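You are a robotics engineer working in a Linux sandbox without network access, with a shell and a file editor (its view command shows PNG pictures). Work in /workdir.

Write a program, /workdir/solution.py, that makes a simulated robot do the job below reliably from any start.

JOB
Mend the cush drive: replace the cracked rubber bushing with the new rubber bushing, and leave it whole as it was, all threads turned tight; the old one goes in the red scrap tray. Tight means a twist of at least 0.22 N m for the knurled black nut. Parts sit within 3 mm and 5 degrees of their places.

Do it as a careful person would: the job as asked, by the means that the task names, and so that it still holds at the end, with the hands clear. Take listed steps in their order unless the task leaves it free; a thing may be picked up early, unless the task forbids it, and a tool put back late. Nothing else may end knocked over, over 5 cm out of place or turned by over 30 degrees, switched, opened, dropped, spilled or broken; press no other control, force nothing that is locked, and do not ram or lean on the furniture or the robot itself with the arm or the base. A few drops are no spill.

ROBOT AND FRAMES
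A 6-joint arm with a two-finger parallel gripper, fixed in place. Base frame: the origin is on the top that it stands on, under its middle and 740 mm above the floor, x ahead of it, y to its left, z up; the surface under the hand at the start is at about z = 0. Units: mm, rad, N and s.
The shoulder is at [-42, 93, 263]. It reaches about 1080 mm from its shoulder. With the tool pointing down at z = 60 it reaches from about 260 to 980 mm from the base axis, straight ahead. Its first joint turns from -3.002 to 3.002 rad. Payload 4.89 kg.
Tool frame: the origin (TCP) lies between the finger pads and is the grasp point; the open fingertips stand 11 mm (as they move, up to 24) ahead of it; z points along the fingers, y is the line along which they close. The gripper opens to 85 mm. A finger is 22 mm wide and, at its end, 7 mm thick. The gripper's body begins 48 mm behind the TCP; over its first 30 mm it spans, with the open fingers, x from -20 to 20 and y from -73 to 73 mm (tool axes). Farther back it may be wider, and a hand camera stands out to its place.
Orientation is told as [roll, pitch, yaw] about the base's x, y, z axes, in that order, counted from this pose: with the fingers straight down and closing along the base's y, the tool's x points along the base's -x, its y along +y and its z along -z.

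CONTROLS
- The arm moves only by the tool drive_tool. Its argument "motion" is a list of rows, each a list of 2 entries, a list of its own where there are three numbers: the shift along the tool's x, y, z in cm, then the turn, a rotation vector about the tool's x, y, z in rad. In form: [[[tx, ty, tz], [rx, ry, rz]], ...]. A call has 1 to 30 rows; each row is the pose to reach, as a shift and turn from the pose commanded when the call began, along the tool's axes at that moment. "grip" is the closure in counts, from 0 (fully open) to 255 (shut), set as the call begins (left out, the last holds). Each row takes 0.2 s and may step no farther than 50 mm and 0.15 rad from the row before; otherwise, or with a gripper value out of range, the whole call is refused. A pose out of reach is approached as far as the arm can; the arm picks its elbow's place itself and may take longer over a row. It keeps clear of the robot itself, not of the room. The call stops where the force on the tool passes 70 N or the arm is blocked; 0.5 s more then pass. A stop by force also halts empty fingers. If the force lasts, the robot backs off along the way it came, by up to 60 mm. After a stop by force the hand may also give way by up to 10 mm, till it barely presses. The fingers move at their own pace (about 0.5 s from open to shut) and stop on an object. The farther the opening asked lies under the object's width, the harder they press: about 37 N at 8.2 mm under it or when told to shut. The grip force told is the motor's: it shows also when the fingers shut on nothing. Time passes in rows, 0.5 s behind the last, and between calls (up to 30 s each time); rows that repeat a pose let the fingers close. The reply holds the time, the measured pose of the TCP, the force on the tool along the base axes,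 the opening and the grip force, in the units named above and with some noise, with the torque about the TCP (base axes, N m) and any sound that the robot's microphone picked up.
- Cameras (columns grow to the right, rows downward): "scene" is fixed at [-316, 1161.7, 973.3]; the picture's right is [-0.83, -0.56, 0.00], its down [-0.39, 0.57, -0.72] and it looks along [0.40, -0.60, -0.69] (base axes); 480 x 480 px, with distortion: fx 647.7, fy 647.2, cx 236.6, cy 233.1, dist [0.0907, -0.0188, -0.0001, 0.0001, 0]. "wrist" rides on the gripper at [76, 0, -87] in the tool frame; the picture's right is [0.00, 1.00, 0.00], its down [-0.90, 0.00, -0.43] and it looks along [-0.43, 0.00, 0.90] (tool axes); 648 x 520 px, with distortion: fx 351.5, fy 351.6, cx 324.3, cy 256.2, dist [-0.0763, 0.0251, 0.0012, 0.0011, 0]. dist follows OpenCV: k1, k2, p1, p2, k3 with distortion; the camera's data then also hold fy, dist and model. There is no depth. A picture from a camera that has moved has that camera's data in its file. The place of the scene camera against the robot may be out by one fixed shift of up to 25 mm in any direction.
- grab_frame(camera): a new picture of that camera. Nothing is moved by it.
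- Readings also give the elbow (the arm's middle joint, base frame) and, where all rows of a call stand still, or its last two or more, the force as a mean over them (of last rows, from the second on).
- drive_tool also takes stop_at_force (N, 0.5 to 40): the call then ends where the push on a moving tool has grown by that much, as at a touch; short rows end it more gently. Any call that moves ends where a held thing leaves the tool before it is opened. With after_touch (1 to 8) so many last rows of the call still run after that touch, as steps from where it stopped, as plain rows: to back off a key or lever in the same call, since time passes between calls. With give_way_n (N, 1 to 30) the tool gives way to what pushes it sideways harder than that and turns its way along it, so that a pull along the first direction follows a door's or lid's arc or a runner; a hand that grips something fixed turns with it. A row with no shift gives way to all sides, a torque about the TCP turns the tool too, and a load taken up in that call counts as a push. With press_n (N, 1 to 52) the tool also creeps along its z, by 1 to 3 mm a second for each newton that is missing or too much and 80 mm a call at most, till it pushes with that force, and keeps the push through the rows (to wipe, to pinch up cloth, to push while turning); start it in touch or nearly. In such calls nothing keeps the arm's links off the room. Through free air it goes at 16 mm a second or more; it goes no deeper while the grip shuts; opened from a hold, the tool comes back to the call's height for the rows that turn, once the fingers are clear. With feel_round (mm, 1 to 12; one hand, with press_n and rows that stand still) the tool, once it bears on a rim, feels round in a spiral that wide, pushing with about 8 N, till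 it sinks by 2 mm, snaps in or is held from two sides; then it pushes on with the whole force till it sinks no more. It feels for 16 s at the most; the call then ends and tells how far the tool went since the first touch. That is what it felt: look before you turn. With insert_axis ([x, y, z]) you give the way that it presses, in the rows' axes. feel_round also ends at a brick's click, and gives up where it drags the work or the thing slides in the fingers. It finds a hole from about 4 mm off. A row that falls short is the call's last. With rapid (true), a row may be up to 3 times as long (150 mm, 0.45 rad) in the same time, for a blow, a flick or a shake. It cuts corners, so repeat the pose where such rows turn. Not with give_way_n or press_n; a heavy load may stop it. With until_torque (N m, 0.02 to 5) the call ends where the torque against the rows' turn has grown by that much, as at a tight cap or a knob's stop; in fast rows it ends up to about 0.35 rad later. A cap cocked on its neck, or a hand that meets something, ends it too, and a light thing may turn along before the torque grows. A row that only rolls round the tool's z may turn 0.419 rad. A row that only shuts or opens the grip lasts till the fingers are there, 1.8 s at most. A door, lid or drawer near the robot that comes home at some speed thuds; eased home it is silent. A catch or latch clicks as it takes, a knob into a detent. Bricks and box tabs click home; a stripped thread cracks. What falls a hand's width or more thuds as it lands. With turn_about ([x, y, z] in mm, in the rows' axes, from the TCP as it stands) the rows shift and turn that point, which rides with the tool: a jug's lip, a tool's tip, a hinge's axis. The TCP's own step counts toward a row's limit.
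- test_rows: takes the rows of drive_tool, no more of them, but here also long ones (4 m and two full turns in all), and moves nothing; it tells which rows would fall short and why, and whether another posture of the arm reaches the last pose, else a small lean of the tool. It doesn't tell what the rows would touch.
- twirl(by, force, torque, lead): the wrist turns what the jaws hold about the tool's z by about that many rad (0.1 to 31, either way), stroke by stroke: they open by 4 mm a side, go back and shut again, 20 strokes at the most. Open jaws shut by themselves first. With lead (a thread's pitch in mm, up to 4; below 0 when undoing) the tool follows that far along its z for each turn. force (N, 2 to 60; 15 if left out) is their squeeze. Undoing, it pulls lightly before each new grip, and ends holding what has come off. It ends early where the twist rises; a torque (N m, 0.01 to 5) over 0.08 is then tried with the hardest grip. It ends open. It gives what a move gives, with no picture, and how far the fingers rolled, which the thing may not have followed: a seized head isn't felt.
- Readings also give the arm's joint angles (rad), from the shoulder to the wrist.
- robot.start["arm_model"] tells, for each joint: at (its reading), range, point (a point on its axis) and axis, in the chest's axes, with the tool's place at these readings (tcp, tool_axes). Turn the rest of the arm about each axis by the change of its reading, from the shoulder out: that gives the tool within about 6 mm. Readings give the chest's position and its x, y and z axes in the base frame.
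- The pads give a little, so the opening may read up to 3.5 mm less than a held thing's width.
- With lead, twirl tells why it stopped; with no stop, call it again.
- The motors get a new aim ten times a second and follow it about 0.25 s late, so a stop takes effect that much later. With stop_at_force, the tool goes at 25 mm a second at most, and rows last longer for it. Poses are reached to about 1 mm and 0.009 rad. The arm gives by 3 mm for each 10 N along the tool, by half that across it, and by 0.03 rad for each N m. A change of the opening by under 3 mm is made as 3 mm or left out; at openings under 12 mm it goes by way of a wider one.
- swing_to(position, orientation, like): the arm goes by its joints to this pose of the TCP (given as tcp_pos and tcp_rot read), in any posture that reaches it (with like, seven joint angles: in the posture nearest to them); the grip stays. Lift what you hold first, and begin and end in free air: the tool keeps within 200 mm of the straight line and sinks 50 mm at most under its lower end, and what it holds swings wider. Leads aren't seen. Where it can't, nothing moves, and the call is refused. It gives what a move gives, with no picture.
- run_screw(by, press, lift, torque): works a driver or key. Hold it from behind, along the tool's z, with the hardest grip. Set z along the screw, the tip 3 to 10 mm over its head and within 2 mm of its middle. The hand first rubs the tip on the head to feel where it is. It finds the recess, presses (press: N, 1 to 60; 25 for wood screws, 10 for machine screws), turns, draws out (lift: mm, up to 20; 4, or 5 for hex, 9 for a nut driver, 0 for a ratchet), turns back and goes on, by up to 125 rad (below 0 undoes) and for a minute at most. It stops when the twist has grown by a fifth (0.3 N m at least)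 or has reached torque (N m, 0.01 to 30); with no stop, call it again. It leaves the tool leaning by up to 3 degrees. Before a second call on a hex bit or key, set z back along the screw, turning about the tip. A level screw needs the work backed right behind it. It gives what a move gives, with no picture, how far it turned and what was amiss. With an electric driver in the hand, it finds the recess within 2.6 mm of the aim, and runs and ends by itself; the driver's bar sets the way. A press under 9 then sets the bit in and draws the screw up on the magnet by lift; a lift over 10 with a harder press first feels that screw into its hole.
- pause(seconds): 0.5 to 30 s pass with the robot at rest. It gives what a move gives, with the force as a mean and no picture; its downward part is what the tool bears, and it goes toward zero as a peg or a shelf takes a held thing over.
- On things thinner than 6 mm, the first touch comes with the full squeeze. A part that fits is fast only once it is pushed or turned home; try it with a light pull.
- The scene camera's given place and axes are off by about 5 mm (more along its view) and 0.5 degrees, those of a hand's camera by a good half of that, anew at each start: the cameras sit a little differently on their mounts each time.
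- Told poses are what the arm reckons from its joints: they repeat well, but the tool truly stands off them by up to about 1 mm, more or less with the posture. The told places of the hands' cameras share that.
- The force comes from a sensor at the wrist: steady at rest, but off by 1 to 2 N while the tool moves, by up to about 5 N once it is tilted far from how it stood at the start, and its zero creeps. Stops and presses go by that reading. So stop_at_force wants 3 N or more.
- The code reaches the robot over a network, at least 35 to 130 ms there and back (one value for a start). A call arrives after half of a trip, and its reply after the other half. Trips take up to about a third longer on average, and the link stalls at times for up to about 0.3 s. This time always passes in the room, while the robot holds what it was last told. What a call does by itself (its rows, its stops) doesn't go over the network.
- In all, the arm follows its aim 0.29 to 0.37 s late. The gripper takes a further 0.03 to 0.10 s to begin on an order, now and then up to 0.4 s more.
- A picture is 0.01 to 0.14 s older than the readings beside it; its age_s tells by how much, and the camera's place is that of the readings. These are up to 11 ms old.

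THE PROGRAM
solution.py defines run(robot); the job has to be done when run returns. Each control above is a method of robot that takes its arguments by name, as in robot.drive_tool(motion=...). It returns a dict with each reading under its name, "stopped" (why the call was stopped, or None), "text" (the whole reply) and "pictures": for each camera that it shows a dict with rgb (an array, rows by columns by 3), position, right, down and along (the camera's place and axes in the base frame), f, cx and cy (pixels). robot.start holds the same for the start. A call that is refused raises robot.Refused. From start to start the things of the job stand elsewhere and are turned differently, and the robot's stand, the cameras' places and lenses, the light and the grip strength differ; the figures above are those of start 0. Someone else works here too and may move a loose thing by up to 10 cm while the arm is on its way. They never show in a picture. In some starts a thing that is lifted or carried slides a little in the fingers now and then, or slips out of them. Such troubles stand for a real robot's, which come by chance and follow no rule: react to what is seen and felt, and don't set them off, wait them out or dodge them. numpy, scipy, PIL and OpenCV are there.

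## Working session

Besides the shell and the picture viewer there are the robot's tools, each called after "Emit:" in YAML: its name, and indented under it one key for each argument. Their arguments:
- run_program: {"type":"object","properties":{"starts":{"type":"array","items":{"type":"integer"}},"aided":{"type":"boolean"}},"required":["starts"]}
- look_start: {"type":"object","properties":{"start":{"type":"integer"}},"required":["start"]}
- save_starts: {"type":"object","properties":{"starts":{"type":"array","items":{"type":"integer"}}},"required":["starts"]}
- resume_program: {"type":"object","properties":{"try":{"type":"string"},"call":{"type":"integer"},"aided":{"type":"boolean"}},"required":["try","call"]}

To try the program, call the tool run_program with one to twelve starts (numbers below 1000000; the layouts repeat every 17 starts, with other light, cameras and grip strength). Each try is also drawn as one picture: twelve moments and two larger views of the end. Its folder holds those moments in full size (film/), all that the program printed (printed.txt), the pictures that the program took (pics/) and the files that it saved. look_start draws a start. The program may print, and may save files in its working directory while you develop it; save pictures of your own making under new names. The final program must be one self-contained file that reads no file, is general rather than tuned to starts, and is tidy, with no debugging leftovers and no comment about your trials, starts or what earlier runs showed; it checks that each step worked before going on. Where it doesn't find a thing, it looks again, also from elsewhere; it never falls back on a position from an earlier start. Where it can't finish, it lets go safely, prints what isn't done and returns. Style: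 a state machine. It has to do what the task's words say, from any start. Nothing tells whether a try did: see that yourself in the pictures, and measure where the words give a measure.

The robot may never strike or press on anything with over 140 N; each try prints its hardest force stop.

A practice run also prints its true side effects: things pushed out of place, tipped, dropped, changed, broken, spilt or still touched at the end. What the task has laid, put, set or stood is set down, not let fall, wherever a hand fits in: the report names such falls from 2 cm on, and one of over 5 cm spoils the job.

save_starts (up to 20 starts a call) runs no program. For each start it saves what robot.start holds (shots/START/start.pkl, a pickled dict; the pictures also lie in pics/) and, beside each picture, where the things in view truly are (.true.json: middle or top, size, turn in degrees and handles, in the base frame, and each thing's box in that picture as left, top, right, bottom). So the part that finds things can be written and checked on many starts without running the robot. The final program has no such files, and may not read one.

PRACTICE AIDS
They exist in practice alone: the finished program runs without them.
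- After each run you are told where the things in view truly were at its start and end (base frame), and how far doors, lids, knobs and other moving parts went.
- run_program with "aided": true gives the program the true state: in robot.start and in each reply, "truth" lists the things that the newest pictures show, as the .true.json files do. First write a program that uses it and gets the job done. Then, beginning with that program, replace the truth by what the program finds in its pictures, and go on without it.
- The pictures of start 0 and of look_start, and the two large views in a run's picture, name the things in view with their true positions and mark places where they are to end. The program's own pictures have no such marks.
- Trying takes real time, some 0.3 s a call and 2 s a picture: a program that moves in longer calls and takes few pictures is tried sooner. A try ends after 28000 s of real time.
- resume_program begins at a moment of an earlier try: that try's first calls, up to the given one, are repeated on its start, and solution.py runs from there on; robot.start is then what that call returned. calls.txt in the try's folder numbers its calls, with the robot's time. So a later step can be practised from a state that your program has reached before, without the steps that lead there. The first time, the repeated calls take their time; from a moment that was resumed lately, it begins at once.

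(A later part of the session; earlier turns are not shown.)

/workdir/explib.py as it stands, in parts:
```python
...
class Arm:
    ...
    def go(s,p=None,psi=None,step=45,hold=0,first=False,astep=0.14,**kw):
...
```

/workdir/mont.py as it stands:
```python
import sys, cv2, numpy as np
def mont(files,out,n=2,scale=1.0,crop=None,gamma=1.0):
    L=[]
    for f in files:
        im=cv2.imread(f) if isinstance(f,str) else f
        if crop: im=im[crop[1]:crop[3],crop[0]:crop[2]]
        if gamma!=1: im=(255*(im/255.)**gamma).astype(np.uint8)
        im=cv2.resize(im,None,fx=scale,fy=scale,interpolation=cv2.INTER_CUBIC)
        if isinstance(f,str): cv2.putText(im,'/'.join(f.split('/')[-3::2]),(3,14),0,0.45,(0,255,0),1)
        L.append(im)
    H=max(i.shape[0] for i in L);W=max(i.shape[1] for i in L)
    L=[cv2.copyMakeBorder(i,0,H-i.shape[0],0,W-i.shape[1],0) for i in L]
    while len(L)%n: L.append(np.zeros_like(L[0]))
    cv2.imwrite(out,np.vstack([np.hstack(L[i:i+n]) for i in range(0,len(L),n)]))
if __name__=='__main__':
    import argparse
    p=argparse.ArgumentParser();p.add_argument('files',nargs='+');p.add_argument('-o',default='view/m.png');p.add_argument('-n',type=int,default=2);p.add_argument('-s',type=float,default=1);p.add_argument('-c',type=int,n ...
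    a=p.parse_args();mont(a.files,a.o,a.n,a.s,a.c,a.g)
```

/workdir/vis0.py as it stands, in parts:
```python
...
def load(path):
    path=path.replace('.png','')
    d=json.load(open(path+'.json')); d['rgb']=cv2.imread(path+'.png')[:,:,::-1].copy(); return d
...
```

```bash
mkdir -p /workdir/src && cd /workdir && cat > src/a_head.py <<'E'
"""Mends the cush drive: swaps its cracked rubber bushing for the new one and builds it up again.

The program is a state machine (class Job). It finds the drive, trues the hand camera on the carrier's bolts,
and then works through a list of moves, each of which takes one part from where it is to where it has to go.
Lengths are in mm and angles in rad, in the robot's base frame; the bench top is z = 0.
"""
from collections import Counter
from dataclasses import dataclass
from enum import Enum, auto
from functools import cached_property

import cv2
import numpy as np
from scipy import ndimage
from scipy.optimize import least_squares
from scipy.spatial.transform import Rotation

TURN = 2 * np.pi
QUARTER = np.pi / 2
RED, GREEN, BLUE = range(3)

# The drive
AXLE_TOP = 136.0
DRIVE_RADIUS = 82.0
BOLT_CIRCLE = 42.43      # radius on which the carrier's bolts, its pins and the bushings lie
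BOLT_HEIGHT = 39.4       # middle of a bolt's head over the carrier's foot
DISC_HEIGHT = 37.0       # the sprocket's face over the carrier's foot
PITCH = 1.5
TIGHT = 0.22             # N m, asked for
TIGHTEN_TO = 0.36        # N m, aimed at

# The hand
FINGERTIPS = 24.0        # how far they stand ahead of the TCP
WRIST_RANGE = 2.88
STROKE = 5.6             # roll of one stroke on the nut
PASSING_HEIGHT = AXLE_TOP + 24
SURVEY_HEIGHT = 340.0


@dataclass(frozen=True)
class Edge:
    """A circle on a part, at which one colour channel rises (+1) or falls (-1) outwards."""
    radius: float
    height: float
    channel: int
    sign: int
    side: int = 0        # +1: only the half turned away from the camera shows, -1: only the near half


@dataclass(frozen=True)
class Shape:
    """A round part. Heights count from its foot."""
    radius: float        # outermost
    width: float         # where the fingers take it
    height: float
    grip: float          # height of the TCP in the grasp
    seat: float          # z of its foot in the drive
    entry: float         # z of its foot where it first meets the drive
    colour: str          # of its top face
    face: tuple          # radii between which the top face has that colour
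    edges: tuple


NUT = Shape(17, 33.5, 14, 24.7, 117, AXLE_TOP, 'black', (9, 16),
            (Edge(16.8, 14, RED, 1, 1), Edge(16.8, 0, RED, 1, -1)))
COLLAR = Shape(13, 26, 18, 26.5, 99, AXLE_TOP, 'steel', (8.5, 12.5),
               (Edge(7.9, 18, BLUE, 1), Edge(13, 18, BLUE, -1)))
CARRIER = Shape(69, 44, 42, 56.5, 57, 114, 'gold', (24, 59),
                (Edge(11.24, 42.5, BLUE, -1), Edge(16.45, 42.5, BLUE, 1)))
BUSHING = Shape(14, 27.5, 32, 45, 45, 65, 'black', (9.5, 13.5), (Edge(9, 32, BLUE, -1),))


class Trouble(Exception):
    """A step did not work out."""


class Slipped(Trouble):
    """The part has left the fingers."""


def ramp(value, low, high):
    return np.clip((value - low) / (high - low), 0, 1)


def wrap(angle, period=TURN):
    return (angle + period / 2) % period - period / 2


def heading(angle):
    return np.stack([np.cos(angle), np.sin(angle)], -1)


def distance(a, b):
    return np.linalg.norm(np.asarray(a) - b, axis=-1)


def at_height(xy, z):
    xy = np.asarray(xy, float)
    return np.concatenate([xy, np.broadcast_to(z, xy.shape[:-1])[..., None]], -1)


def grid(centre, reach, step):
    """Square field of xy places round a centre."""
    line = np.arange(-round(reach / step), round(reach / step) + 1) * step
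    return np.stack(np.meshgrid(line, line, indexing='ij'), -1) + np.asarray(centre, float)


def ring_kernel(inner, outer, step):
    radius = distance(grid((0, 0), outer + step, step), 0)
    return (ramp(radius, inner - step / 2, inner + step / 2) * ramp(radius, outer + step / 2, outer - step / 2)
            ).astype(np.float32)
E
cat > src/b_vision.py <<'E'


# ---------------------------------------------------------------------------------------------------- seeing

class View:
    """A picture with its camera. The colour maps run from 0 to 1 and are reckoned against the bench's wood."""

    def __init__(self, picture, position=None, last_row=None):
        self.rgb = np.asarray(picture['rgb'], np.float32)
        self.focal = np.array([picture['f'], picture.get('fy', picture['f'])])
        self.centre = np.array([picture['cx'], picture['cy']])
        self.distortion = np.asarray(picture.get('dist', np.zeros(5)), float)
        axes = np.column_stack([picture['right'], picture['down'], picture['along']])
        self.axes = self.told_axes = Rotation.from_matrix(axes).as_matrix()
        self.position = self.told_position = np.array(picture['position'] if position is None else position, float)
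        self.last_row = self.rgb.shape[0] - 1 if last_row is None else last_row

    def remount(self, error):
        """Corrects the camera's place by a shift and a turn, both in its own axes."""
        self.position = self.told_position + self.told_axes @ error[:3]
        self.axes = self.told_axes @ Rotation.from_rotvec(error[3:]).as_matrix()
        return self

    def project(self, points):
        local = (np.asarray(points, float) - self.position) @ self.axes
        depth = np.maximum(local[..., 2], 1e-3)
        x, y = np.clip(local[..., 0] / depth, -1.5, 1.5), np.clip(local[..., 1] / depth, -1.5, 1.5)
        k1, k2, p1, p2, k3 = self.distortion
        r2 = x * x + y * y
        gain = 1 + r2 * (k1 + r2 * (k2 + r2 * k3))
        bent = [x * gain + 2 * p1 * x * y + p2 * (r2 + 2 * x * x), y * gain + 2 * p2 * x * y + p1 * (r2 + 2 * y * y)]
        return np.stack(bent, -1) * self.focal + self.centre

    def sample(self, image, points):
        """The image's values at points in space, and whether each of them is in sight above the fingers."""
        pixels = self.project(points)
        column, row = pixels[..., 0], pixels[..., 1]
        seen = (column >= 0) & (column <= self.rgb.shape[1] - 1) & (row >= 0) & (row <= self.last_row)
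        return ndimage.map_coordinates(image, [row, column], order=1, mode='nearest'), seen

    @cached_property
    def tone(self):
        """Redness, yellowness and lightness, each 0 on plain wood."""
        smooth = cv2.GaussianBlur(self.rgb, (0, 0), 0.7) + 4
        redness = np.log(smooth[..., RED] / smooth[..., GREEN])
        yellowness = np.log(smooth[..., GREEN] / smooth[..., BLUE])
        light = smooth.mean(2)
        wood = (abs(redness - 0.29) < 0.19) & (abs(yellowness - 0.4) < 0.22) & (light > 45)
        wood[int(self.last_row):] = False
        if wood.sum() < 500:
            wood[:] = True
        return tuple(channel - np.median(channel[wood]) for channel in (redness, yellowness, np.log(light)))

    @cached_property
    def red(self):
        return ramp(self.tone[0], 0.35, 0.55)

    @cached_property
    def gold(self):
        return ramp(self.tone[1], 0.15, 0.35) * (1 - self.red)

    @cached_property
    def grey(self):
        return ramp(self.tone[0] + self.tone[1], -0.17, -0.33)

    @cached_property
    def black(self):
        lightness = self.tone[2] - 0.3 * self.grey
        return ramp(lightness, -0.65, -0.95) * (1 - self.red) * (1 - self.gold)

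    @cached_property
    def steel(self):
        return self.grey * ramp(self.tone[2], -0.7, -0.45)

    @cached_property
    def wood(self):
        return (1 - self.red) * (1 - self.gold) * (1 - self.grey) * (1 - self.black)


def ring_mean(views, colour, places, z, radii):
    """For each place of a grid, the mean of a colour on a level ring round it, and how much of the ring shows."""
    step = places[1, 0, 0] - places[0, 0, 0]
    total = count = 0
    for view in views:
        values, seen = view.sample(getattr(view, colour), at_height(places, z))
        total, count = total + values * seen, count + seen
    kernel = ring_kernel(*radii, step)
    kernel /= kernel.sum()
    mean, shown = (cv2.filter2D(field.astype(np.float32), -1, kernel, borderType=cv2.BORDER_CONSTANT)
                   for field in (total / np.maximum(count, 1), count > 0))
    return mean / np.maximum(shown, 0.05), shown


def peaks(score, places, least, apart, most=4):
    """The places of the highest scores, best first."""
    score, found = score.copy(), []
    while len(found) < most and score.max() >= least:
        found.append(places[np.unravel_index(score.argmax(), score.shape)])
        score[distance(places, found[-1]) < apart] = -1
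    return found


def sprocket_places(view, centre, reach, foot, step=3.0):
    """Places where a gold disc of the sprocket's size shows."""
    places = grid(centre, reach + 90, step)
    inside, shown = ring_mean([view], 'gold', places, foot + DISC_HEIGHT, CARRIER.face)
    outside, _ = ring_mean([view], 'gold', places, foot + DISC_HEIGHT, (70, 88))
    return peaks((inside - outside) * ramp(shown, 0.2, 0.7), places, 0.3, 80)


def bolt_places(xy, yaw):
    return xy + BOLT_CIRCLE * heading(yaw + QUARTER * (np.arange(4) + 0.5))


def find_bolts(view, xy, foot):
    """The carrier's yaw (within a quarter turn) and the points in space of those bolt heads that show."""
    z = foot + BOLT_HEIGHT
    yaws = np.linspace(0, QUARTER, 45, endpoint=False)
    heads = np.array([bolt_places(xy, yaw) for yaw in yaws])[:, :, None, None] + grid((0, 0), 5, 2.5)
    gold, seen = view.sample(view.gold, at_height(heads, z))
    yaw = yaws[((1 - gold) * seen).sum((1, 2, 3, 4)).argmax()]
    bolts = {}
    for index, place in enumerate(bolt_places(xy, yaw)):
        for reach in (13, 11, 11):
            patch = grid(place, 15, 0.4)
            yellowness, seen = view.sample(view.tone[1], at_height(patch, z))
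            radius = distance(patch, place)
            head, round_it = np.percentile(yellowness[radius < 7], 25), np.median(yellowness[abs(radius - 13) < 2])
            weight = ramp(yellowness, 0.4 * head + 0.6 * round_it, 0.6 * head + 0.4 * round_it - 1e-6)
            weight *= radius < reach
            if round_it - head < 0.25 or not seen[radius < 9].all():
                break
            place = np.tensordot(weight, patch, 2) / weight.sum()
        else:
            if 90 < weight.sum() * 0.4 ** 2 < 260:
                bolts[index] = at_height(place, z)
    return yaw, bolts


def true_camera(sightings, xy, yaw):
    """Fits the hand camera's mounting error and the drive's place to bolt heads seen from several sides.

    A sighting is a view, the bolt's number and its pixel. Gives the error, xy, yaw and the miss in pixels.
    """
    spread = np.array([3, 3, 3, 0.006, 0.006, 0.006])

    def misses(values):
        bolts = at_height(bolt_places(values[6:8], values[8]), CARRIER.seat + BOLT_HEIGHT)
        pixels = [view.remount(values[:6]).project(bolts[index]) - pixel for view, index, pixel in sightings]
        return np.concatenate(pixels + [0.3 * values[:6] / spread])

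    fit = least_squares(misses, np.r_[np.zeros(6), xy, yaw], loss='soft_l1', f_scale=0.4,
                        x_scale=np.r_[spread, 3, 3, 0.02])
    return fit.x[:6], fit.x[6:8], fit.x[8], np.median(abs(fit.fun))


def part_places(views, shape, centre, reach, foot=0.0):
    """Places on the bench where a small part of this shape seems to stand, best first."""
    places = grid(centre, reach + 30, 1.5)
    top = foot + shape.height
    face, shown = ring_mean(views, shape.colour, places, top, shape.face)
    beyond, _ = ring_mean(views, shape.colour, places, top, (shape.radius + 2, shape.radius + 7))
    wood, _ = ring_mean(views, 'wood', places, top, (shape.radius + 4, shape.radius + 14))
    score = (face - beyond) * ramp(wood, 0.1, 0.45) * (shown > 0.9) * (distance(places, centre) < reach)
    return peaks(score, places, 0.3, 20)


def fit_edges(view, shape, foot, free=np.eye(3)[:2], reaches=(6, 3, 2)):
    """Moves the middle of a part's foot along the free directions till its edges lie on those in the picture.

    Gives that point and the share of the edges that was found.
    """
    foot = np.array(foot, float)
    images = {edge.channel: cv2.GaussianBlur(np.sqrt(view.rgb[..., edge.channel]), (0, 0), 0.7)
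              for edge in shape.edges}
    around = at_height(heading(np.linspace(0, TURN, 48, endpoint=False)), 0)
    for reach in reaches:
        away = foot - view.position
        offsets, normals, targets, clear = [], [], [], []
        for edge in shape.edges:
            outward = around[edge.side * (around @ away) >= abs(edge.side) * 0.15 * np.hypot(*away[:2])]
            offset = edge.radius * outward + [0, 0, edge.height]
            pixel = view.project(foot + offset)
            along = view.project(foot + offset + 0.1 * np.cross([0, 0, 1], outward)) - pixel
            normal = along[:, ::-1] * [-1, 1] / distance(along, 0)[:, None]
            steps = np.arange(-reach - 0.5, reach + 0.6, 0.25)
            line = pixel[:, None] + steps[:, None] * normal[:, None]
            profile = ndimage.map_coordinates(images[edge.channel], [line[..., 1], line[..., 0]], order=1,
                                              mode='nearest')
            slope = edge.sign * (profile[:, 4:] - profile[:, :-4])
            best = slope.max(1, keepdims=True)
            weight = np.maximum(slope - 0.75 * best, 0) * (abs(steps[2:-2] - steps[2:-2][slope.argmax(1), None]) < 1.6)
            offsets.append(offset)
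            normals.append(normal)
            targets.append(pixel + normal * (weight @ steps[2:-2] / (weight.sum(1) + 1e-9))[:, None])
            clear.append(best[:, 0] > 0.3)
        offsets, normals, targets, clear = map(np.concatenate, (offsets, normals, targets, clear))
        if clear.sum() < 8:
            return foot, 0.0

        def misses(move):
            return ((view.project(foot + move @ free + offsets) - targets) * normals).sum(1)[clear]

        fit = least_squares(misses, np.zeros(len(free)), loss='cauchy', f_scale=0.6)
        foot += fit.x @ free
    return foot, np.sum(abs(fit.fun) < 1.2) / len(clear)


def find_tray(views, centre, reach):
    """The middle of the largest red patch of a tray's size, or None."""
    step = 3.0
    places = grid(centre, reach, step)
    red, shown = ring_mean(views, 'red', places, 20, (0, step))
    labels, count = ndimage.label(ndimage.binary_fill_holes((red > 0.5) & (shown > 0.5)))
    if not count:
        return None
    patch = places[labels == np.bincount(labels[labels > 0]).argmax()]
    middle, sides, _ = cv2.minAreaRect(patch.astype(np.float32))
    return np.array(middle) if min(sides) > 80 and max(sides) < 190 else None


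def face_tone(view, shape, xy, foot):
    """Median warmth and lightness of a part's top face."""
    radii = np.linspace(shape.face[0] + 0.8, shape.face[1] - 0.8, 4)[:, None, None]
    points = at_height(xy + radii * heading(np.linspace(0, TURN, 36, endpoint=False)), foot + shape.height)
    redness, yellowness, lightness = (np.median(view.sample(channel, points)[0]) for channel in view.tone)
    return redness + yellowness, lightness
E
cat > tv.py <<'E'
"""offline helpers"""
import json, glob, pickle, numpy as np, cv2, os
np.set_printoptions(precision=2,suppress=True,linewidth=170)
_src=''.join(open(f).read() for f in sorted(glob.glob('/workdir/src/[a-y]_*.py')))
exec(compile(_src,'main','exec'))
def loadpic(path):
    path=path.replace('.png','')
    d=json.load(open(path+'.json')); d['rgb']=cv2.imread(path+'.png')[:,:,::-1].copy(); return d
def truth(s):
    return {t['name']:t for f in ('scene','wrist') for t in json.load(open(f'/workdir/shots/{s}/pics/000_{f}.true.json'))['things']}
def classes(v):
    im=np.zeros(v.rgb.shape,np.float32)
    for k,c in (('wood',(60,90,130)),('red',(0,0,255)),('gold',(0,220,255)),('steel',(255,255,255)),('black',(255,0,0))):
        im+=getattr(v,k)[...,None]*np.array(c,np.float32)
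    return np.clip(im,0,255).astype(np.uint8)
E
cat > /tmp/t1.py <<'E'
import sys,time; sys.path.insert(0,'/workdir')
from tv import *
for s in range(57):
    d=pickle.load(open(f'/workdir/shots/{s}/start.pkl','rb')); T=truth(s); c=np.array(T['gold sprocket carrier']['centre'][:2]) if 'gold sprocket carrier' in T else None
    t=time.time(); P=sprocket_places(View(d['pictures']['scene']),(0,0),900,57,step=5.); t=time.time()-t
    v=View(d['pictures']['wrist'],last_row=300); Q=sprocket_places(v,d['tcp_pos'][:2],500,57)
    out=''
    if Q:
        yaw,b=find_bolts(v,Q[0],57); out=f"{np.degrees(wrap(yaw-np.radians(T['gold sprocket carrier']['yaw']),QUARTER)):.0f} {[(k,np.round(np.min(distance(bolt_places(c,np.radians(T['gold sprocket carrier']['yaw'])),p[:2])),1).item()) for k,p in b.items()]}"
    print(s,[round(distance(p,c)) for p in P],f'{t:.2f}',[round(distance(p,c)) for p in Q],out)
E
python3 /tmp/t1.py
```

```text
0 [21] 0.13 [] 
1 [17] 0.09 [] 
2 [25] 0.07 [] Traceback (most recent call last):
  File "/tmp/t1.py", line 9, in <module>
    yaw,b=find_bolts(v,Q[0],57); out=f"{np.degrees(wrap(yaw-np.radians(T['gold sprocket carrier']['yaw']),QUARTER)):.0f} {[(k,np.round(np.min(distance(bolt_places(c,np.radians(T['gold sprocket carrier']['yaw'])),p[:2])),1).item()) for k,p in b.items()]}"
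          ~~~~~~~~~~^^^^^^^^^^^
  File "main", line 232, in find_bolts
    return umr_sum(a, axis, dtype, out, keepdims, initial, where)
numpy.exceptions.AxisError: axis 4 is out of bounds for array of dimension 4
```

```bash
cd /workdir && sed -i 's/.sum((1, 2, 3, 4)).argmax()/.sum((1, 2, 3)).argmax()/' src/b_vision.py && python3 /tmp/t1.py
```

```text
0 [21] 0.08 [] 
1 [17] 0.08 [] 
2 [25] 0.07 [] 
3 [15, 189] 0.08 [4] 1 [(0, 4.7), (1, 4.5)]
4 [16] 0.07 [4] -1 [(0, 2.1), (1, 2.3), (2, 1.9), (3, 1.2)]
5 [32] 0.08 [322] 18 []
6 [31] 0.07 [2] -1 [(0, 2.3), (1, 3.5), (3, 3.1)]
7 [14] 0.07 [4] -1 [(0, 1.0), (1, 1.4), (2, 0.9), (3, 3.2)]
8 [22, 322] 0.08 [1] 1 [(0, 1.0), (1, 1.2), (2, 3.3), (3, 0.5)]
9 [21] 0.09 [] 
10 [15] 0.08 [] 
11 [21] 0.08 [1] 0 [(0, 1.7), (1, 1.9), (2, 1.9), (3, 1.8)]
12 [9] 0.08 [] 
13 [11] 0.08 [2] 0 [(0, 0.7), (1, 1.4), (2, 1.4), (3, 0.8)]
14 [21] 0.10 [2] 1 [(1, 3.9), (2, 3.1), (3, 1.7)]
15 [12] 0.08 [] 
16 [21] 0.08 [13] 14 [(0, 3.1)]
17 [10] 0.08 [] 
18 [17] 0.08 [] 
19 [8] 0.08 [] 
20 [10] 0.08 [] 
21 [18] 0.08 [] 
22 [15] 0.08 [5] 0 [(1, 5.1), (2, 3.7), (3, 5.5)]
23 [15] 0.08 [] 
24 [20] 0.08 [] 
25 [11] 0.08 [] 
26 [21] 0.08 [] 
27 [16] 0.08 [5] -2 [(0, 1.7), (1, 0.8)]
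28 [14] 0.08 [] 
29 [8] 0.08 [23] -29 [(3, 4.9)]
30 [22] 0.08 [4] 0 [(1, 5.8), (2, 5.8)]
31 [7] 0.08 [2] -1 [(1, 2.5), (2, 1.4), (3, 2.4)]
32 [8] 0.08 [4] -1 [(0, 5.5), (1, 5.5), (2, 5.3)]
33 [32] 0.07 [4] 0 [(0, 4.3), (1, 3.8), (2, 4.3), (3, 5.2)]
34 [11] 0.08 [3] 4 [(1, 1.4), (2, 1.5)]
35 [17] 0.07 [2] 1 [(0, 2.0), (1, 1.5), (2, 1.5), (3, 3.6)]
36 [14] 0.09 [] 
37 [19] 0.08 [6] 3 [(0, 2.9), (1, 3.1), (2, 3.1)]
38 [15] 0.08 [] 
39 [5] 0.08 [5] 0 [(1, 4.1), (2, 3.8)]
40 [28] 0.07 [] 
41 [25, 152] 0.08 [] 
42 [14] 0.08 [3] -1 [(0, 2.5), (1, 1.4), (2, 1.5)]
43 [21, 276] 0.08 [2] 1 [(0, 2.6), (1, 2.0), (3, 2.8)]
44 [16] 0.08 [8] 0 [(0, 6.8), (1, 6.4), (2, 4.9), (3, 5.5)]
45 [22] 0.08 [6] -6 [(0, 2.0), (1, 3.0)]
46 [8] 0.08 [7] -1 [(0, 4.3), (1, 5.6), (3, 5.2)]
47 [15] 0.08 [17] -20 [(0, 8.0)]
48 [8] 0.08 [] 
49 [23] 0.08 [10] 3 [(1, 2.8), (2, 2.9), (3, 9.2)]
50 [21] 0.08 [] 
51 [16] 0.08 [13] 16 [(0, 2.0)]
52 [20] 0.08 [6] 1 [(0, 5.0), (1, 4.2), (3, 5.2)]
53 [22] 0.08 [] 
54 [20, 157] 0.08 [] 
55 [3] 0.08 [22] -21 []
56 [16] 0.12 [] 
```

```bash
cd /workdir && cat > /tmp/t2.py <<'E'
import sys; sys.path.insert(0,'/workdir')
from tv import *
from mont import mont
F=[f'shots/{s}/pics/000_wrist' for s in (3,4,7,8,9,11)]+['runs/007_start0/pics/%03d_wrist'%i for i in (61,87,95)]+['runs/009_start0/pics/%03d_wrist'%i for i in (117,126,143)]
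L=[]
for f in F:
    v=View(loadpic(f),last_row=300); L.append(classes(v)[:400])
mont(L,'view/a.png',4,0.7)
E
python3 /tmp/t2.py
```

```text
(no output)
```

View /workdir/view/a.png

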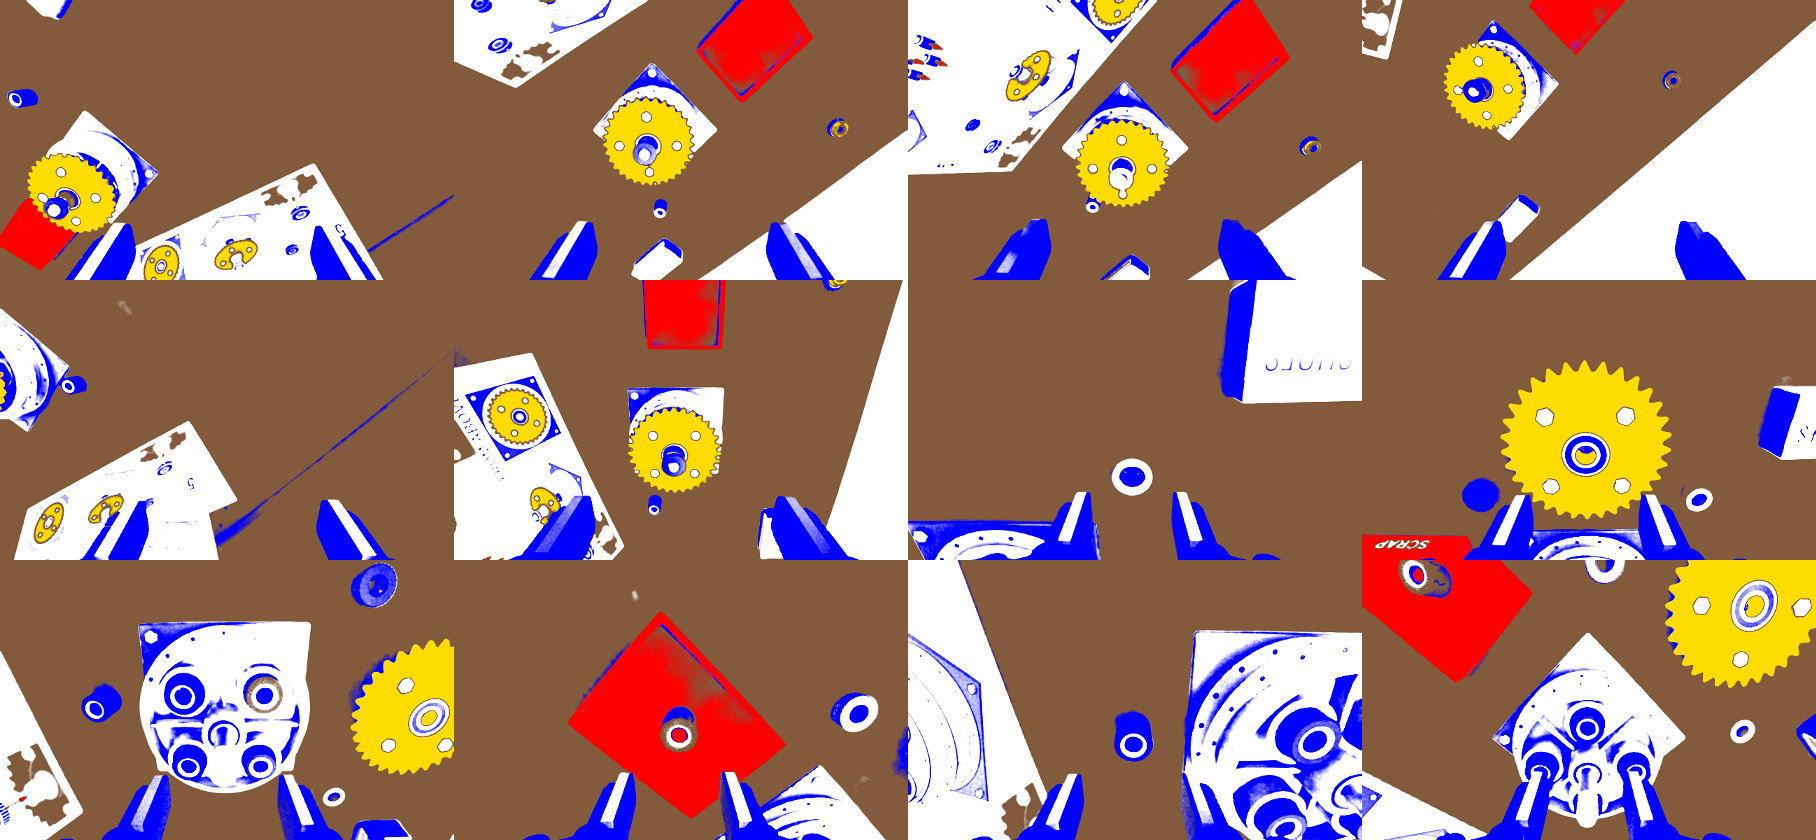

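```bash
cd /workdir && python3 - <<'E'
import re
p='src/b_vision.py'; s=open(p).read()
a=s.index("    @cached_property\n    def grey"); b=s.index("def ring_mean")
s=s[:a]+'''    @cached_property
    def plain(self):
        """Black, grey, white or blue: anything colder or much darker than wood."""
        cold = ramp(self.tone[0] + self.tone[1], -0.17, -0.33)
        dark = ramp(self.tone[2], -0.7, -1.0)
        return np.maximum(cold, dark) * (1 - self.red) * (1 - self.gold)

    @cached_property
    def wood(self):
        return (1 - self.red) * (1 - self.gold) * (1 - self.plain)


'''+s[b:]
s=s.replace("ring_mean(views, shape.colour,","ring_mean(views, 'plain',")
open(p,'w').write(s)
p='src/a_head.py'; s=open(p).read()
s=s.replace("    colour: str          # of its top face\n    face: tuple          # radii between which the top face has that colour\n","    face: tuple          # radii between which its top face is of one colour\n")
s=s.replace("'black', ","").replace("'steel', ","").replace("'gold', ","")
open(p,'w').write(s)
p='tv.py'; s=open(p).read()
s=s.replace("('steel',(255,255,255)),('black',(255,0,0))","('plain',(255,255,255))")
open(p,'w').write(s)
E
cat > /tmp/t3.py <<'E'
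import sys; sys.path.insert(0,'/workdir')
from tv import *
m=np.load('/tmp/m0.npy')[:6]
F=['runs/007_start0/pics/%03d_wrist'%i for i in (61,87,95)]+['runs/009_start0/pics/%03d_wrist'%i for i in (117,122,126,143)]+['runs/002_start0/pics/%03d_wrist'%i for i in (8,15)]
for f in F:
    v=View(loadpic(f),last_row=300).remount(m); print(f)
    for n,sh in (('nut',NUT),('collar',COLLAR),('bush',BUSHING)):
        for p in part_places([v],sh,(155,600),300):
            q,share=fit_edges(v,sh,at_height(p,0)); print('   ',n,p,q[:2],round(share,2),np.array(face_tone(v,sh,q[:2],0)))
E
python3 /tmp/t3.py; grep -n "nut\|collar" runs/007_start0/printed.txt | tail -5 | cut -c1-150
```

```text
runs/007_start0/pics/061_wrist
    nut [ 24.5 711. ] [ 24.5 711. ] 0.0 [-0.43 -0.1 ]
    nut [-38.5 777. ] [-37.8  776.46] 0.18 [-1.4 -0.2]
    nut [-37.  829.5] [-35.92 826.75] 0.1 [-0.61 -0.09]
    collar [ 24.5 711. ] [ 25.65 710.41] 0.84 [-0.59  0.28]
    collar [-37.  772.5] [-35.86 774.77] 0.09 [-1.44 -0.14]
    collar [-35.5 829.5] [-36.33 830.22] 0.14 [-1.05 -0.08]
    bush [ 15.5 711. ] [ 14.88 709.98] 0.33 [-0.27 -0.26]
    bush [-40. 768.] [-40.44 767.27] 0.0 [-1.36 -0.48]
    bush [-38.5 814.5] [-36.09 816.28] 0.19 [-0.58 -0.09]
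runs/007_start0/pics/087_wrist
    nut [-68.5 771. ] [-63.47 770.89] 0.23 [-1.48 -0.98]
    nut [-40.  772.5] [-42.65 766.35] 0.17 [-1.44 -0.94]
    nut [-31.  796.5] [-34.56 791.9 ] 0.21 [-1.03 -0.1 ]
    nut [  2.  496.5] [  2.  496.5] 0.0 [ 0.03 -0.53]
    collar [-73. 765.] [-72.52 767.6 ] 0.14 [-1.46 -0.95]
    collar [-40.  766.5] [-49.64 768.4 ] 0.06 [-1.46 -0.95]
    collar [-29.5 798. ] [-30.28 797.17] 0.15 [-0.76 -0.07]
    collar [  2.  499.5] [ -1.35 496.85] 0.08 [ 0.03 -0.52]
    bush [-74.5 754.5] [-76.92 752.59] 0.27 [-0.93 -0.92]
    bush [-47.5 756. ] [-47.5 756. ] 0.0 [-1.42 -0.95]
    bush [-37.  778.5] [-33.02 776.15] 0.35 [-0.55 -0.14]
    bush [ -7.  505.5] [ -7.  505.5] 0.0 [ 0.02 -0.55]
runs/007_start0/pics/095_wrist
    nut [ 26.  490.5] [ 24.8  490.09] 0.79 [-0.64 -0.63]
    nut [278.  592.5] [282.63 596.75] 0.5 [-0.53 -1.08]
    nut [216.5 535.5] [215.93 535.83] 0.2 [-0.92 -0.64]
    nut [ 93.5 535.5] [ 94.68 535.67] 0.32 [-0.85 -0.08]
    collar [287.  598.5] [285.19 596.99] 0.55 [-0.6 -0.9]
    collar [270.5 586.5] [268.69 584.73] 0.2 [-0.32 -1.14]
    collar [ 24.5 490.5] [ 26.73 490.74] 0.46 [-0.65 -0.62]
    collar [ 92.  532.5] [ 88.83 533.02] 0.18 [-0.86 -0.09]
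    bush [ 35.  493.5] [ 35.  493.5] 0.0 [-0.65 -0.62]
    bush [276.5 592.5] [278.89 594.41] 1.0 [-0.58 -0.97]
    bush [ 96.5 532.5] [ 98.6  530.11] 0.27 [-0.85 -0.11]
    bush [213.5 532.5] [212.11 529.69] 0.31 [-0.93 -0.68]
runs/009_start0/pics/117_wrist
    nut [ 24.5 489. ] [ 24.08 491.44] 0.73 [-0.64 -0.33]
    collar [ 29.  478.5] [ 29.56 483.11] 0.2 [-0.54 -0.82]
    bush [ 29. 477.] [ 29. 477.] 0.0 [-0.64 -0.32]
runs/009_start0/pics/122_wrist
    nut [ 24.5 714. ] [ 27.19 714.08] 0.36 [-0.47  0.39]
    nut [212.  535.5] [211.2  535.94] 0.21 [-0.57 -0.4 ]
    nut [ 89.  658.5] [ 91.22 656.42] 0.27 [-0.63  0.37]
    nut [ 89.  535.5] [ 90.2  536.15] 0.39 [-0.93 -0.25]
    collar [ 24.5 711. ] [ 24.52 710.57] 0.97 [-0.61  0.87]
    collar [ 86.  658.5] [ 86.85 661.21] 0.25 [-0.77 -0.08]
    collar [212.  532.5] [208.27 535.46] 0.29 [-0.54 -0.19]
    collar [ 86.  532.5] [ 87.64 533.49] 0.22 [-0.94 -0.2 ]
    bush [ 27.5 697.5] [ 26.25 694.49] 0.35 [-0.46  0.28]
    bush [ 86.  532.5] [ 83.87 535.9 ] 0.27 [-0.93 -0.24]
    bush [ 86. 648.] [ 83.99 646.88] 0.4 [-0.67 -0.08]
    bush [201.5 532.5] [202.01 533.72] 0.17 [-0.57 -0.52]
runs/009_start0/pics/126_wrist
    nut [278. 597.] [278.72 600.79] 0.48 [-0.6  -0.78]
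    nut [222.5 535.5] [220.25 536.5 ] 0.34 [-0.91 -0.29]
    collar [278.  601.5] [279.3  599.38] 0.45 [-0.62 -0.69]
    collar [227. 531.] [224.74 533.16] 0.19 [-0.92 -0.2 ]
    bush [278. 591.] [278.44 594.22] 1.0 [-0.6  -0.79]
    bush [230.  532.5] [231.91 535.02] 0.23 [-0.92 -0.34]
runs/009_start0/pics/143_wrist
    nut [ 24.5 714. ] [ 27.36 713.99] 0.39 [-0.5   0.46]
    nut [213.5 535.5] [212.36 534.73] 0.39 [-0.6 -0.4]
    nut [ 89.  658.5] [ 91.56 657.34] 0.32 [-0.66  0.24]
    nut [ 89.  535.5] [ 89.19 534.9 ] 0.32 [-0.93 -0.22]
    collar [ 24.5 709.5] [ 24.99 710.35] 1.0 [-0.6   0.87]
    collar [-28.  760.5] [-24.03 764.63] 0.17 [-0.65 -0.73]
    collar [213.5 532.5] [216.68 533.35] 0.22 [-0.75 -0.52]
    collar [ 86. 660.] [ 88.04 661.94] 0.23 [-0.87 -0.09]
    bush [ 27.5 699. ] [ 25.79 696.16] 0.31 [-0.47  0.3 ]
    bush [204.5 532.5] [207.95 536.26] 0.29 [-0.54 -0.33]
    bush [ 87.5 532.5] [ 89.92 533.89] 0.17 [-0.93 -0.22]
    bush [ 86.  649.5] [ 85.64 648.67] 0.23 [-0.82 -0.09]
runs/002_start0/pics/008_wrist
    nut [275. 594.] [280.97 600.67] 0.48 [-0.15 -1.11]
    nut [ 90.5 538.5] [ 91.18 539.28] 0.34 [-0.92 -0.36]
    nut [ 89.  664.5] [ 90.83 662.68] 0.36 [-0.96 -0.29]
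    nut [111.5 667.5] [113.28 668.45] 0.33 [-0.63 -0.08]
    collar [275. 594.] [274.42 597.38] 0.15 [-0.34 -1.37]
    collar [ 86. 666.] [ 88.84 663.87] 0.15 [-0.97 -0.3 ]
    collar [ 86.  535.5] [ 88.77 538.05] 0.15 [-0.95 -0.38]
    collar [ 84.5 600. ] [ 86.68 598.52] 0.24 [-0.63  0.14]
    bush [266. 594.] [272.52 592.52] 0.5 [-0.53 -1.25]
    bush [ 87.5 540. ] [ 90.85 537.34] 0.33 [-0.92 -0.39]
    bush [ 87.5 661.5] [ 91.56 664.77] 0.33 [-0.93 -0.29]
    bush [111.5 663. ] [117.42 664.54] 0.54 [-0.29 -0.06]
runs/002_start0/pics/015_wrist
    nut [276.5 591. ] [281.9  591.06] 0.27 [-0.39 -1.31]
    nut [216.5 535.5] [216.46 535.09] 0.32 [-0.9  -0.74]
    nut [ 93.5 535.5] [ 94.56 535.42] 0.32 [-0.85 -0.18]
    nut [362.  676.5] [360.87 668.85] 0.0 [-0.31  0.16]
    collar [285.5 598.5] [283.85 597.26] 0.59 [-0.58 -1.09]
    collar [269.  586.5] [266.75 587.28] 0.26 [-0.13 -1.25]
    collar [219.5 532.5] [217.57 533.93] 0.12 [-0.92 -0.78]
    collar [ 90.5 532.5] [ 93.22 533.47] 0.14 [-0.87 -0.19]
    bush [267.5 586.5] [263.8  590.81] 0.19 [-0.2 -1.2]
    bush [215. 534.] [217.1  536.41] 0.27 [-0.87 -0.78]
    bush [ 96.5 532.5] [ 97.99 529.86] 0.29 [-0.85 -0.21]
    bush [347. 666.] [345.17 663.23] 0.4 [-0.37  0.1 ]
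11:     axle collar [155.0, 600.0, 108.0] -90.0 0
14:     axle collar [155.0, 600.0, 173.0] -90.0 0
20:     axle collar [25.0, 710.0, 9.0] -90.0 0
```

```bash
cd /workdir && python3 - <<'E'
p='src/b_vision.py'; s=open(p).read()
a=s.index("def part_places"); b=s.index("def find_tray")
s=s[:a]+'''def visible_edges(view, shape, foot):
    """Each edge of a part with the outward directions along which this camera can see it."""
    around = at_height(heading(np.linspace(0, TURN, 48, endpoint=False)), 0)
    away = (foot - view.position) * [1, 1, 0]
    facing = around @ away / (np.linalg.norm(away) + 1e-9)
    return [(edge, around[edge.side * facing >= 0.15 * abs(edge.side)]) for edge in shape.edges]


def match_edges(view, shape, foot, reach):
    """Looks within reach of a point for the foot of a part. Gives it and the share of its edges that show."""
    feet = at_height(grid(foot[:2], reach, 0.8), foot[2])
    support = 0
    for edge, outward in visible_edges(view, shape, foot):
        inner, outer = (view.sample(view.channels[edge.channel], feet[:, :, None] + radius * outward
                                    + [0, 0, edge.height])[0] for radius in (edge.radius - 0.9, edge.radius + 0.9))
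        support = support + np.tanh(edge.sign * (outer - inner)).sum(-1)
    return fit_edges(view, shape, feet[np.unravel_index(support.argmax(), support.shape)])


def fit_edges(view, shape, foot):
    """Moves a part's foot sideways till its edges lie on the steepest slopes in the picture."""
    for reach in (3.0, 2.0):
        steps = np.arange(-reach - 0.5, reach + 0.6, 0.25)
        between = steps[2:-2]
        found = []
        for edge, outward in visible_edges(view, shape, foot):
            offset = edge.radius * outward + [0, 0, edge.height]
            pixel = view.project(foot + offset)
            along = view.project(foot + offset + 0.1 * np.cross([0, 0, 1], outward)) - pixel
            normal = along[:, ::-1] * [-1, 1] / distance(along, 0)[:, None]
            line = pixel[:, None] + steps[:, None] * normal[:, None]
            profile = ndimage.map_coordinates(view.channels[edge.channel], [line[..., 1], line[..., 0]], order=1,
                                              mode='nearest')
            slope = edge.sign * (profile[:, 4:] - profile[:, :-4])
            steepest = slope.max(1)
            weight = np.maximum(slope - 0.75 * steepest[:, None], 0)
            weight *= abs(between - between[slope.argmax(1), None]) < 1.6
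            target = pixel + normal * (weight @ between / (weight.sum(1) + 1e-9))[:, None]
            found.append((offset, normal, target, steepest > 0.25))
        offsets, normals, targets, clear = map(np.concatenate, zip(*found))
        if clear.sum() < 8:
            return foot, 0.0
        fit = least_squares(lambda move: ((view.project(foot + [*move, 0] + offsets) - targets) * normals).sum(1)[clear],
                            [0, 0], loss='cauchy', f_scale=0.6)
        foot = foot + [*fit.x, 0]
    return foot, np.sum(abs(fit.fun) < 1.2) / len(clear)


def small_parts(view, shape, centre, reach):
    """Places where a nut, collar or bushing of this shape stands on the bench, the surest first."""
    places = grid(centre, reach + 30, 2.0)
    face, shown = ring_mean([view], 'plain', places, shape.height, shape.face)
    wood, _ = ring_mean([view], 'wood', places, shape.height, (shape.radius + 4, shape.radius + 16))
    score = face * wood * (shown > 0.95) * (distance(places, centre) < reach)
    found = []
    for place in peaks(score, places, 0.25, 22, most=8):
        fits = {other: match_edges(view, other, at_height(place, 0), 18) for other in (NUT, COLLAR, BUSHING)}
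        foot, share = fits[shape]
        dark = face_tone(view, shape, foot)[1] < -0.3
        if share > 0.6 and share == max(fit[1] for fit in fits.values()) and (dark or shape is not BUSHING):
            found.append((share, foot[:2]))
    return [xy for _, xy in sorted(found, key=lambda item: -item[0])]


'''+s[b:]
s=s.replace("def face_tone(view, shape, xy, foot):","def face_tone(view, shape, foot):").replace("points = at_height(xy + radii * heading(np.linspace(0, TURN, 36, endpoint=False)), foot + shape.height)","points = at_height(foot[:2] + radii * heading(np.linspace(0, TURN, 36, endpoint=False)), foot[2] + shape.height)")
s=s.replace('''    @cached_property
    def tone(self):''','''    @cached_property
    def channels(self):
        """The colour channels, smoothed and with their dark end stretched."""
        return cv2.split(cv2.GaussianBlur(np.sqrt(self.rgb), (0, 0), 0.7))

    @cached_property
    def tone(self):''')
open(p,'w').write(s)
E
cat > /tmp/t3.py <<'E'
import sys,time; sys.path.insert(0,'/workdir')
from tv import *
m=np.load('/tmp/m0.npy')[:6]
F=['runs/007_start0/pics/%03d_wrist'%i for i in (61,87,95)]+['runs/009_start0/pics/%03d_wrist'%i for i in (117,122,126,143)]+['runs/002_start0/pics/%03d_wrist'%i for i in (8,15)]
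for f in F:
    v=View(loadpic(f),last_row=300).remount(m); t=time.time()
    print(f,[(n,small_parts(v,sh,(155,600),300)) for n,sh in (('nut',NUT),('collar',COLLAR),('bush',BUSHING))],round(time.time()-t,1))
for s in range(57):
    d=pickle.load(open(f'/workdir/shots/{s}/start.pkl','rb')); T=truth(s)
    v=View(d['pictures']['wrist'],last_row=300); c=T['gold sprocket carrier']['centre'][:2]
    b=np.array(T['new rubber bushing']['centre']) if 'new rubber bushing' in T else None
    vis=b is not None and v.sample(v.red,b[None])[1][0]
    R=[small_parts(v,sh,c,400) for sh in (NUT,COLLAR,BUSHING)]
    if vis or any(R): print(s,vis,b is not None and v.project(b).round(),[[round(distance(p,b[:2] if b is not None else 0),1).item() for p in r] for r in R])
E
python3 /tmp/t3.py
```

```text
runs/007_start0/pics/061_wrist [('nut', []), ('collar', [array([ 25.65, 710.41])]), ('bush', [])] 1.6
runs/007_start0/pics/087_wrist [('nut', []), ('collar', []), ('bush', [])] 1.4
runs/007_start0/pics/095_wrist [('nut', [array([ 24.79, 490.09])]), ('collar', []), ('bush', [array([278.89, 594.41])])] 2.2
runs/009_start0/pics/117_wrist [('nut', [array([ 24.08, 491.44]), array([ 24.08, 491.45])]), ('collar', []), ('bush', [])] 0.8
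runs/009_start0/pics/122_wrist [('nut', []), ('collar', [array([ 24.52, 710.57])]), ('bush', [])] 2.3
runs/009_start0/pics/126_wrist [('nut', []), ('collar', []), ('bush', [array([278.44, 594.22])])] 2.3
runs/009_start0/pics/143_wrist [('nut', []), ('collar', [array([ 24.99, 710.35])]), ('bush', [])] 2.3
runs/002_start0/pics/008_wrist [('nut', []), ('collar', []), ('bush', [array([278.04, 594.54])])] 2.2
runs/002_start0/pics/015_wrist [('nut', []), ('collar', []), ('bush', [array([279.05, 594.16])])] 2.2
0 True [389.  92.] [[], [], [3.2]]
2 False [365. 335.] [[149.8], [204.6], []]
3 True [ 36. 142.] [[471.3], [], [4.3, 232.6]]
4 True [294. 297.] [[], [364.6], [0.9]]
6 False [144. -87.] [[], [362.7], []]
7 True [265. 289.] [[], [405.3], [1.4, 134.3]]
8 False [175. -24.] [[], [370.4], []]
9 True [103. 148.] [[], [], [2.9]]
10 False [140. 451.] [[], [614.1], []]
12 False [453. 383.] [[372.8], [], []]
13 True [433. 186.] [[], [], [0.5]]
14 True [419. 107.] [[], [], [3.1]]
16 True [593.  28.] [[], [], [6.0]]
17 True [475.  66.] [[], [], [3.1]]
18 False [404. 418.] [[], [470.0], []]
21 True [ 63. 184.] [[], [172.3], [4.3]]
22 True [501. 112.] [[2.9], [217.0], [3.2]]
23 False [-37.   2.] [[362.6], [], [186.2]]
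24 True [ 27. 136.] [[], [408.7], [6.1]]
28 False [204. 383.] [[], [475.8], []]
29 True [128. 248.] [[297.7], [], [5.0, 164.3]]
30 False [403. 325.] [[], [504.3], []]
31 True [377. 171.] [[], [267.7], [1.2]]
32 False [332. 347.] [[], [306.3], []]
33 True [458. 237.] [[7.2, 203.0], [517.6], []]
34 False [344. 327.] [[], [426.3], []]
36 True [377. 285.] [[7.6], [129.3], [2.5, 2.4]]
37 True [160. 167.] [[478.6], [], [2.1]]
39 True [320. 145.] [[230.6], [], [3.4]]
40 True [331. 228.] [[4.1], [], [32.7]]
42 True [332. 107.] [[], [365.3], [0.9, 340.6]]
43 True [271. 153.] [[183.8], [], [2.5]]
46 True [170. 255.] [[], [296.3], [3.9]]
47 False [432. 344.] [[], [500.8, 377.4], []]
49 False [327. 347.] [[], [310.6], []]
51 True [357. 126.] [[], [], [2.5]]
52 False [108. 321.] [[], [], [198.5]]
53 True [310. 212.] [[], [], [4.1, 146.5]]
54 False [334. 308.] [[], [147.3], []]
55 False [302. 363.] [[], [362.3], []]
56 True [440. 248.] [[], [], [1.4, 75.8]]
```

```bash
cd /workdir && python3 - <<'E'
import pickle, numpy as np
for s in (0,5,15):
    d=pickle.load(open(f'shots/{s}/start.pkl','rb')); print(d['joint angles'], d['tcp_pos'], d['chest position']); 
    if s==0: print(d['arm_model'])
    else: print(d['arm_model']['joints'][0] if 'joints' in d['arm_model'] else '')
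E
grep -h "stopped in" runs/*/printed.txt | sed 's/.*\[.stopped/stopped/' | cut -c1-200 | sed 's/row [0-9]*/row N/' | sort | uniq -c; grep -h "press_n" runs/*/printed.txt | cut -c1-400
```

```text
[0.833, 0.236, 0.0, 1.541, 1.777, 1.571, 0.834] [353.3, 521.4, 354.1] [-0.0, 0.2, 263.1]
{'at': [0.83235, 0.23562, 0.0, 1.54113, 1.77727, 1.56992, 0.83392], 'range': [[-2.96706, 2.96706], [-1.65806, 1.95477], [0.0, 0.0], [0.03491, 2.86234], [-1.15192, 4.76475], [-2.96706, 2.96706], [-3.05433, 3.05433]], 'point': [[60.0, 0.0, 0.0], [-42.0, 92.9, 0.0], [-42.0, 92.9, 0.0], [121.6, 78.1, 413.3], [379.9, 361.8, 333.1], [286.0, 447.3, 333.1], [353.3, 521.4, 233.2]], 'axis': [[0.0, 0.0, 1.0], [-0.7395, 0.6732, 0.0], [0.0, 0.0, 0.0], [-0.7395, 0.6732, 0.0], [0.7395, -0.6732, 0.0], [-0.6732, -0.7395, -0.0005], [-0.0003, 0.0009, -1.0]], 'slides': [False, False, False, False, False, False, False], 'tcp': [353.3, 521.5, 91.1], 'tool_axes': [[-1.0, 0.0016, 0.0003], [0.0016, 1.0, 0.0009], [-0.0003, 0.0009, -1.0]]}
[0.298, 0.204, 0.0, 1.646, 1.85, 1.571, 0.298] [558.6, 293.8, 329.5] [0.0, -0.1, 262.9]

[-1.52, 0.216, 0.0, 1.655, 1.871, 1.571, -1.52] [222.0, -558.1, 319.8] [-0.2, 0.1, 263.1]

      1 go [ 25. 490.  15.] {'stop_at_force': 4} -> stopped in row N: the force on the tool changed by as much as was asked; the commanded pose now lies on the row's line, as far along as the tool got clock: 
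      1 go [ 25. 710.  15.] {'stop_at_force': 4} -> stopped in row N: the force on the tool changed by as much as was asked; the commanded pose now lies on the row's line, as far along as the tool got clock: 
      1 go [124.9 569.2  30. ] 0.79 {'stop_at_force': 4} -> t151.0 p[124.9, 569.2, 78.5] r[0.014, -0.021, 0.784] F[0.5, 0.4, -0.4] T[0.47, 0.29, 0.41] w37.6 ['stops so far: 2, the hardest at 72 N', "stopped i
      1 go [125. 570.  72.] 0.79 {'stop_at_force': 6} -> t171.4 p[125.4, 569.9, 101.1] r[0.011, -0.026, 0.78] F[1.7, 0.3, 1.1] T[0.04, 0.01, 0.01] w27.3 ['stops so far: 2, the hardest at 72 N', "stopped in ro
      1 go [125.2 570.1 180. ] 0.79 {} -> t147.8 p[125.0, 570.0, 78.4] r[0.0, 0.002, 0.784] F[2.1, -0.8, -0.3] T[0.71, 0.62, 0.35] w37.6 ['stops so far: 1, the hardest at 71 N', 'stopped in row N: the force o
      1 go [140. 390. 180.] 0.79 {} -> t148.9 p[124.9, 569.2, 78.6] r[0.014, -0.021, 0.784] F[-2.2, 2.8, -0.5] T[-0.85, -0.59, -0.37] w37.6 ['stops so far: 2, the hardest at 72 N', 'stopped in row N: the forc
      1 go [155. 600. 108.] 0 {'stop_at_force': 10} -> t190.5 p[154.7, 599.6, 139.8] r[0.021, -0.009, 0.0] F[-0.3, 0.4, -3.0] T[0.0, -0.08, 0.04] w44.1 ['stops so far: 2, the hardest at 72 N', "stopped in row
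      1 go [155. 600. 120.] 0 {'stop_at_force': 5} -> t203.4 p[155.3, 599.0, 158.3] r[0.028, -0.005, -0.002] F[0.7, 0.2, -0.7] T[0.11, -0.04, 0.0] w26.0 ['stops so far: 2, the hardest at 72 N', "stopped in ro
      1 go [155. 600. 140.] 3.99 {'stop_at_force': 5} -> t218.5 p[154.2, 598.7, 169.3] r[-0.011, 0.021, -2.298] F[0.1, 0.1, -0.4] T[0.02, -0.01, 0.02] w34.0 ['stops so far: 2, the hardest at 72 N', "stopped i
     10 stopped in row N: the force on the tool changed by as much as was asked; the commanded pose now lies on the row's line, as far along as the tool got"]
      2 stopped in row N: the torque grew by the amount asked; the commanded pose is now the measured one']
go [125.4 569.9 101.1] 0.79 {'press_n': 15} -> t173.4 p[125.4, 570.1, 101.0] r[0.009, -0.024, 0.78] F[0.97, -2.41, 12.75] T[-0.06, -0.14, 0.0] w27.3 ['stops so far: 2, the hardest at 72 N']
go [126.1 571.   90.2] 0.79 {'press_n': 15} -> t175.5 p[126.3, 571.2, 88.5] r[-0.002, 0.0, 0.784] F[0.66, -2.42, 12.44] T[-0.07, 0.05, 0.01] w27.5 
go [155.3 600.8 155.9] -1.6 {'press_n': 5} -> t227.1 p[155.0, 600.1, 149.5] r[0.0, -0.005, -1.611] F[-0.54, -6.02, 3.89] T[-0.12, -0.01, 0.05] w33.6 
```

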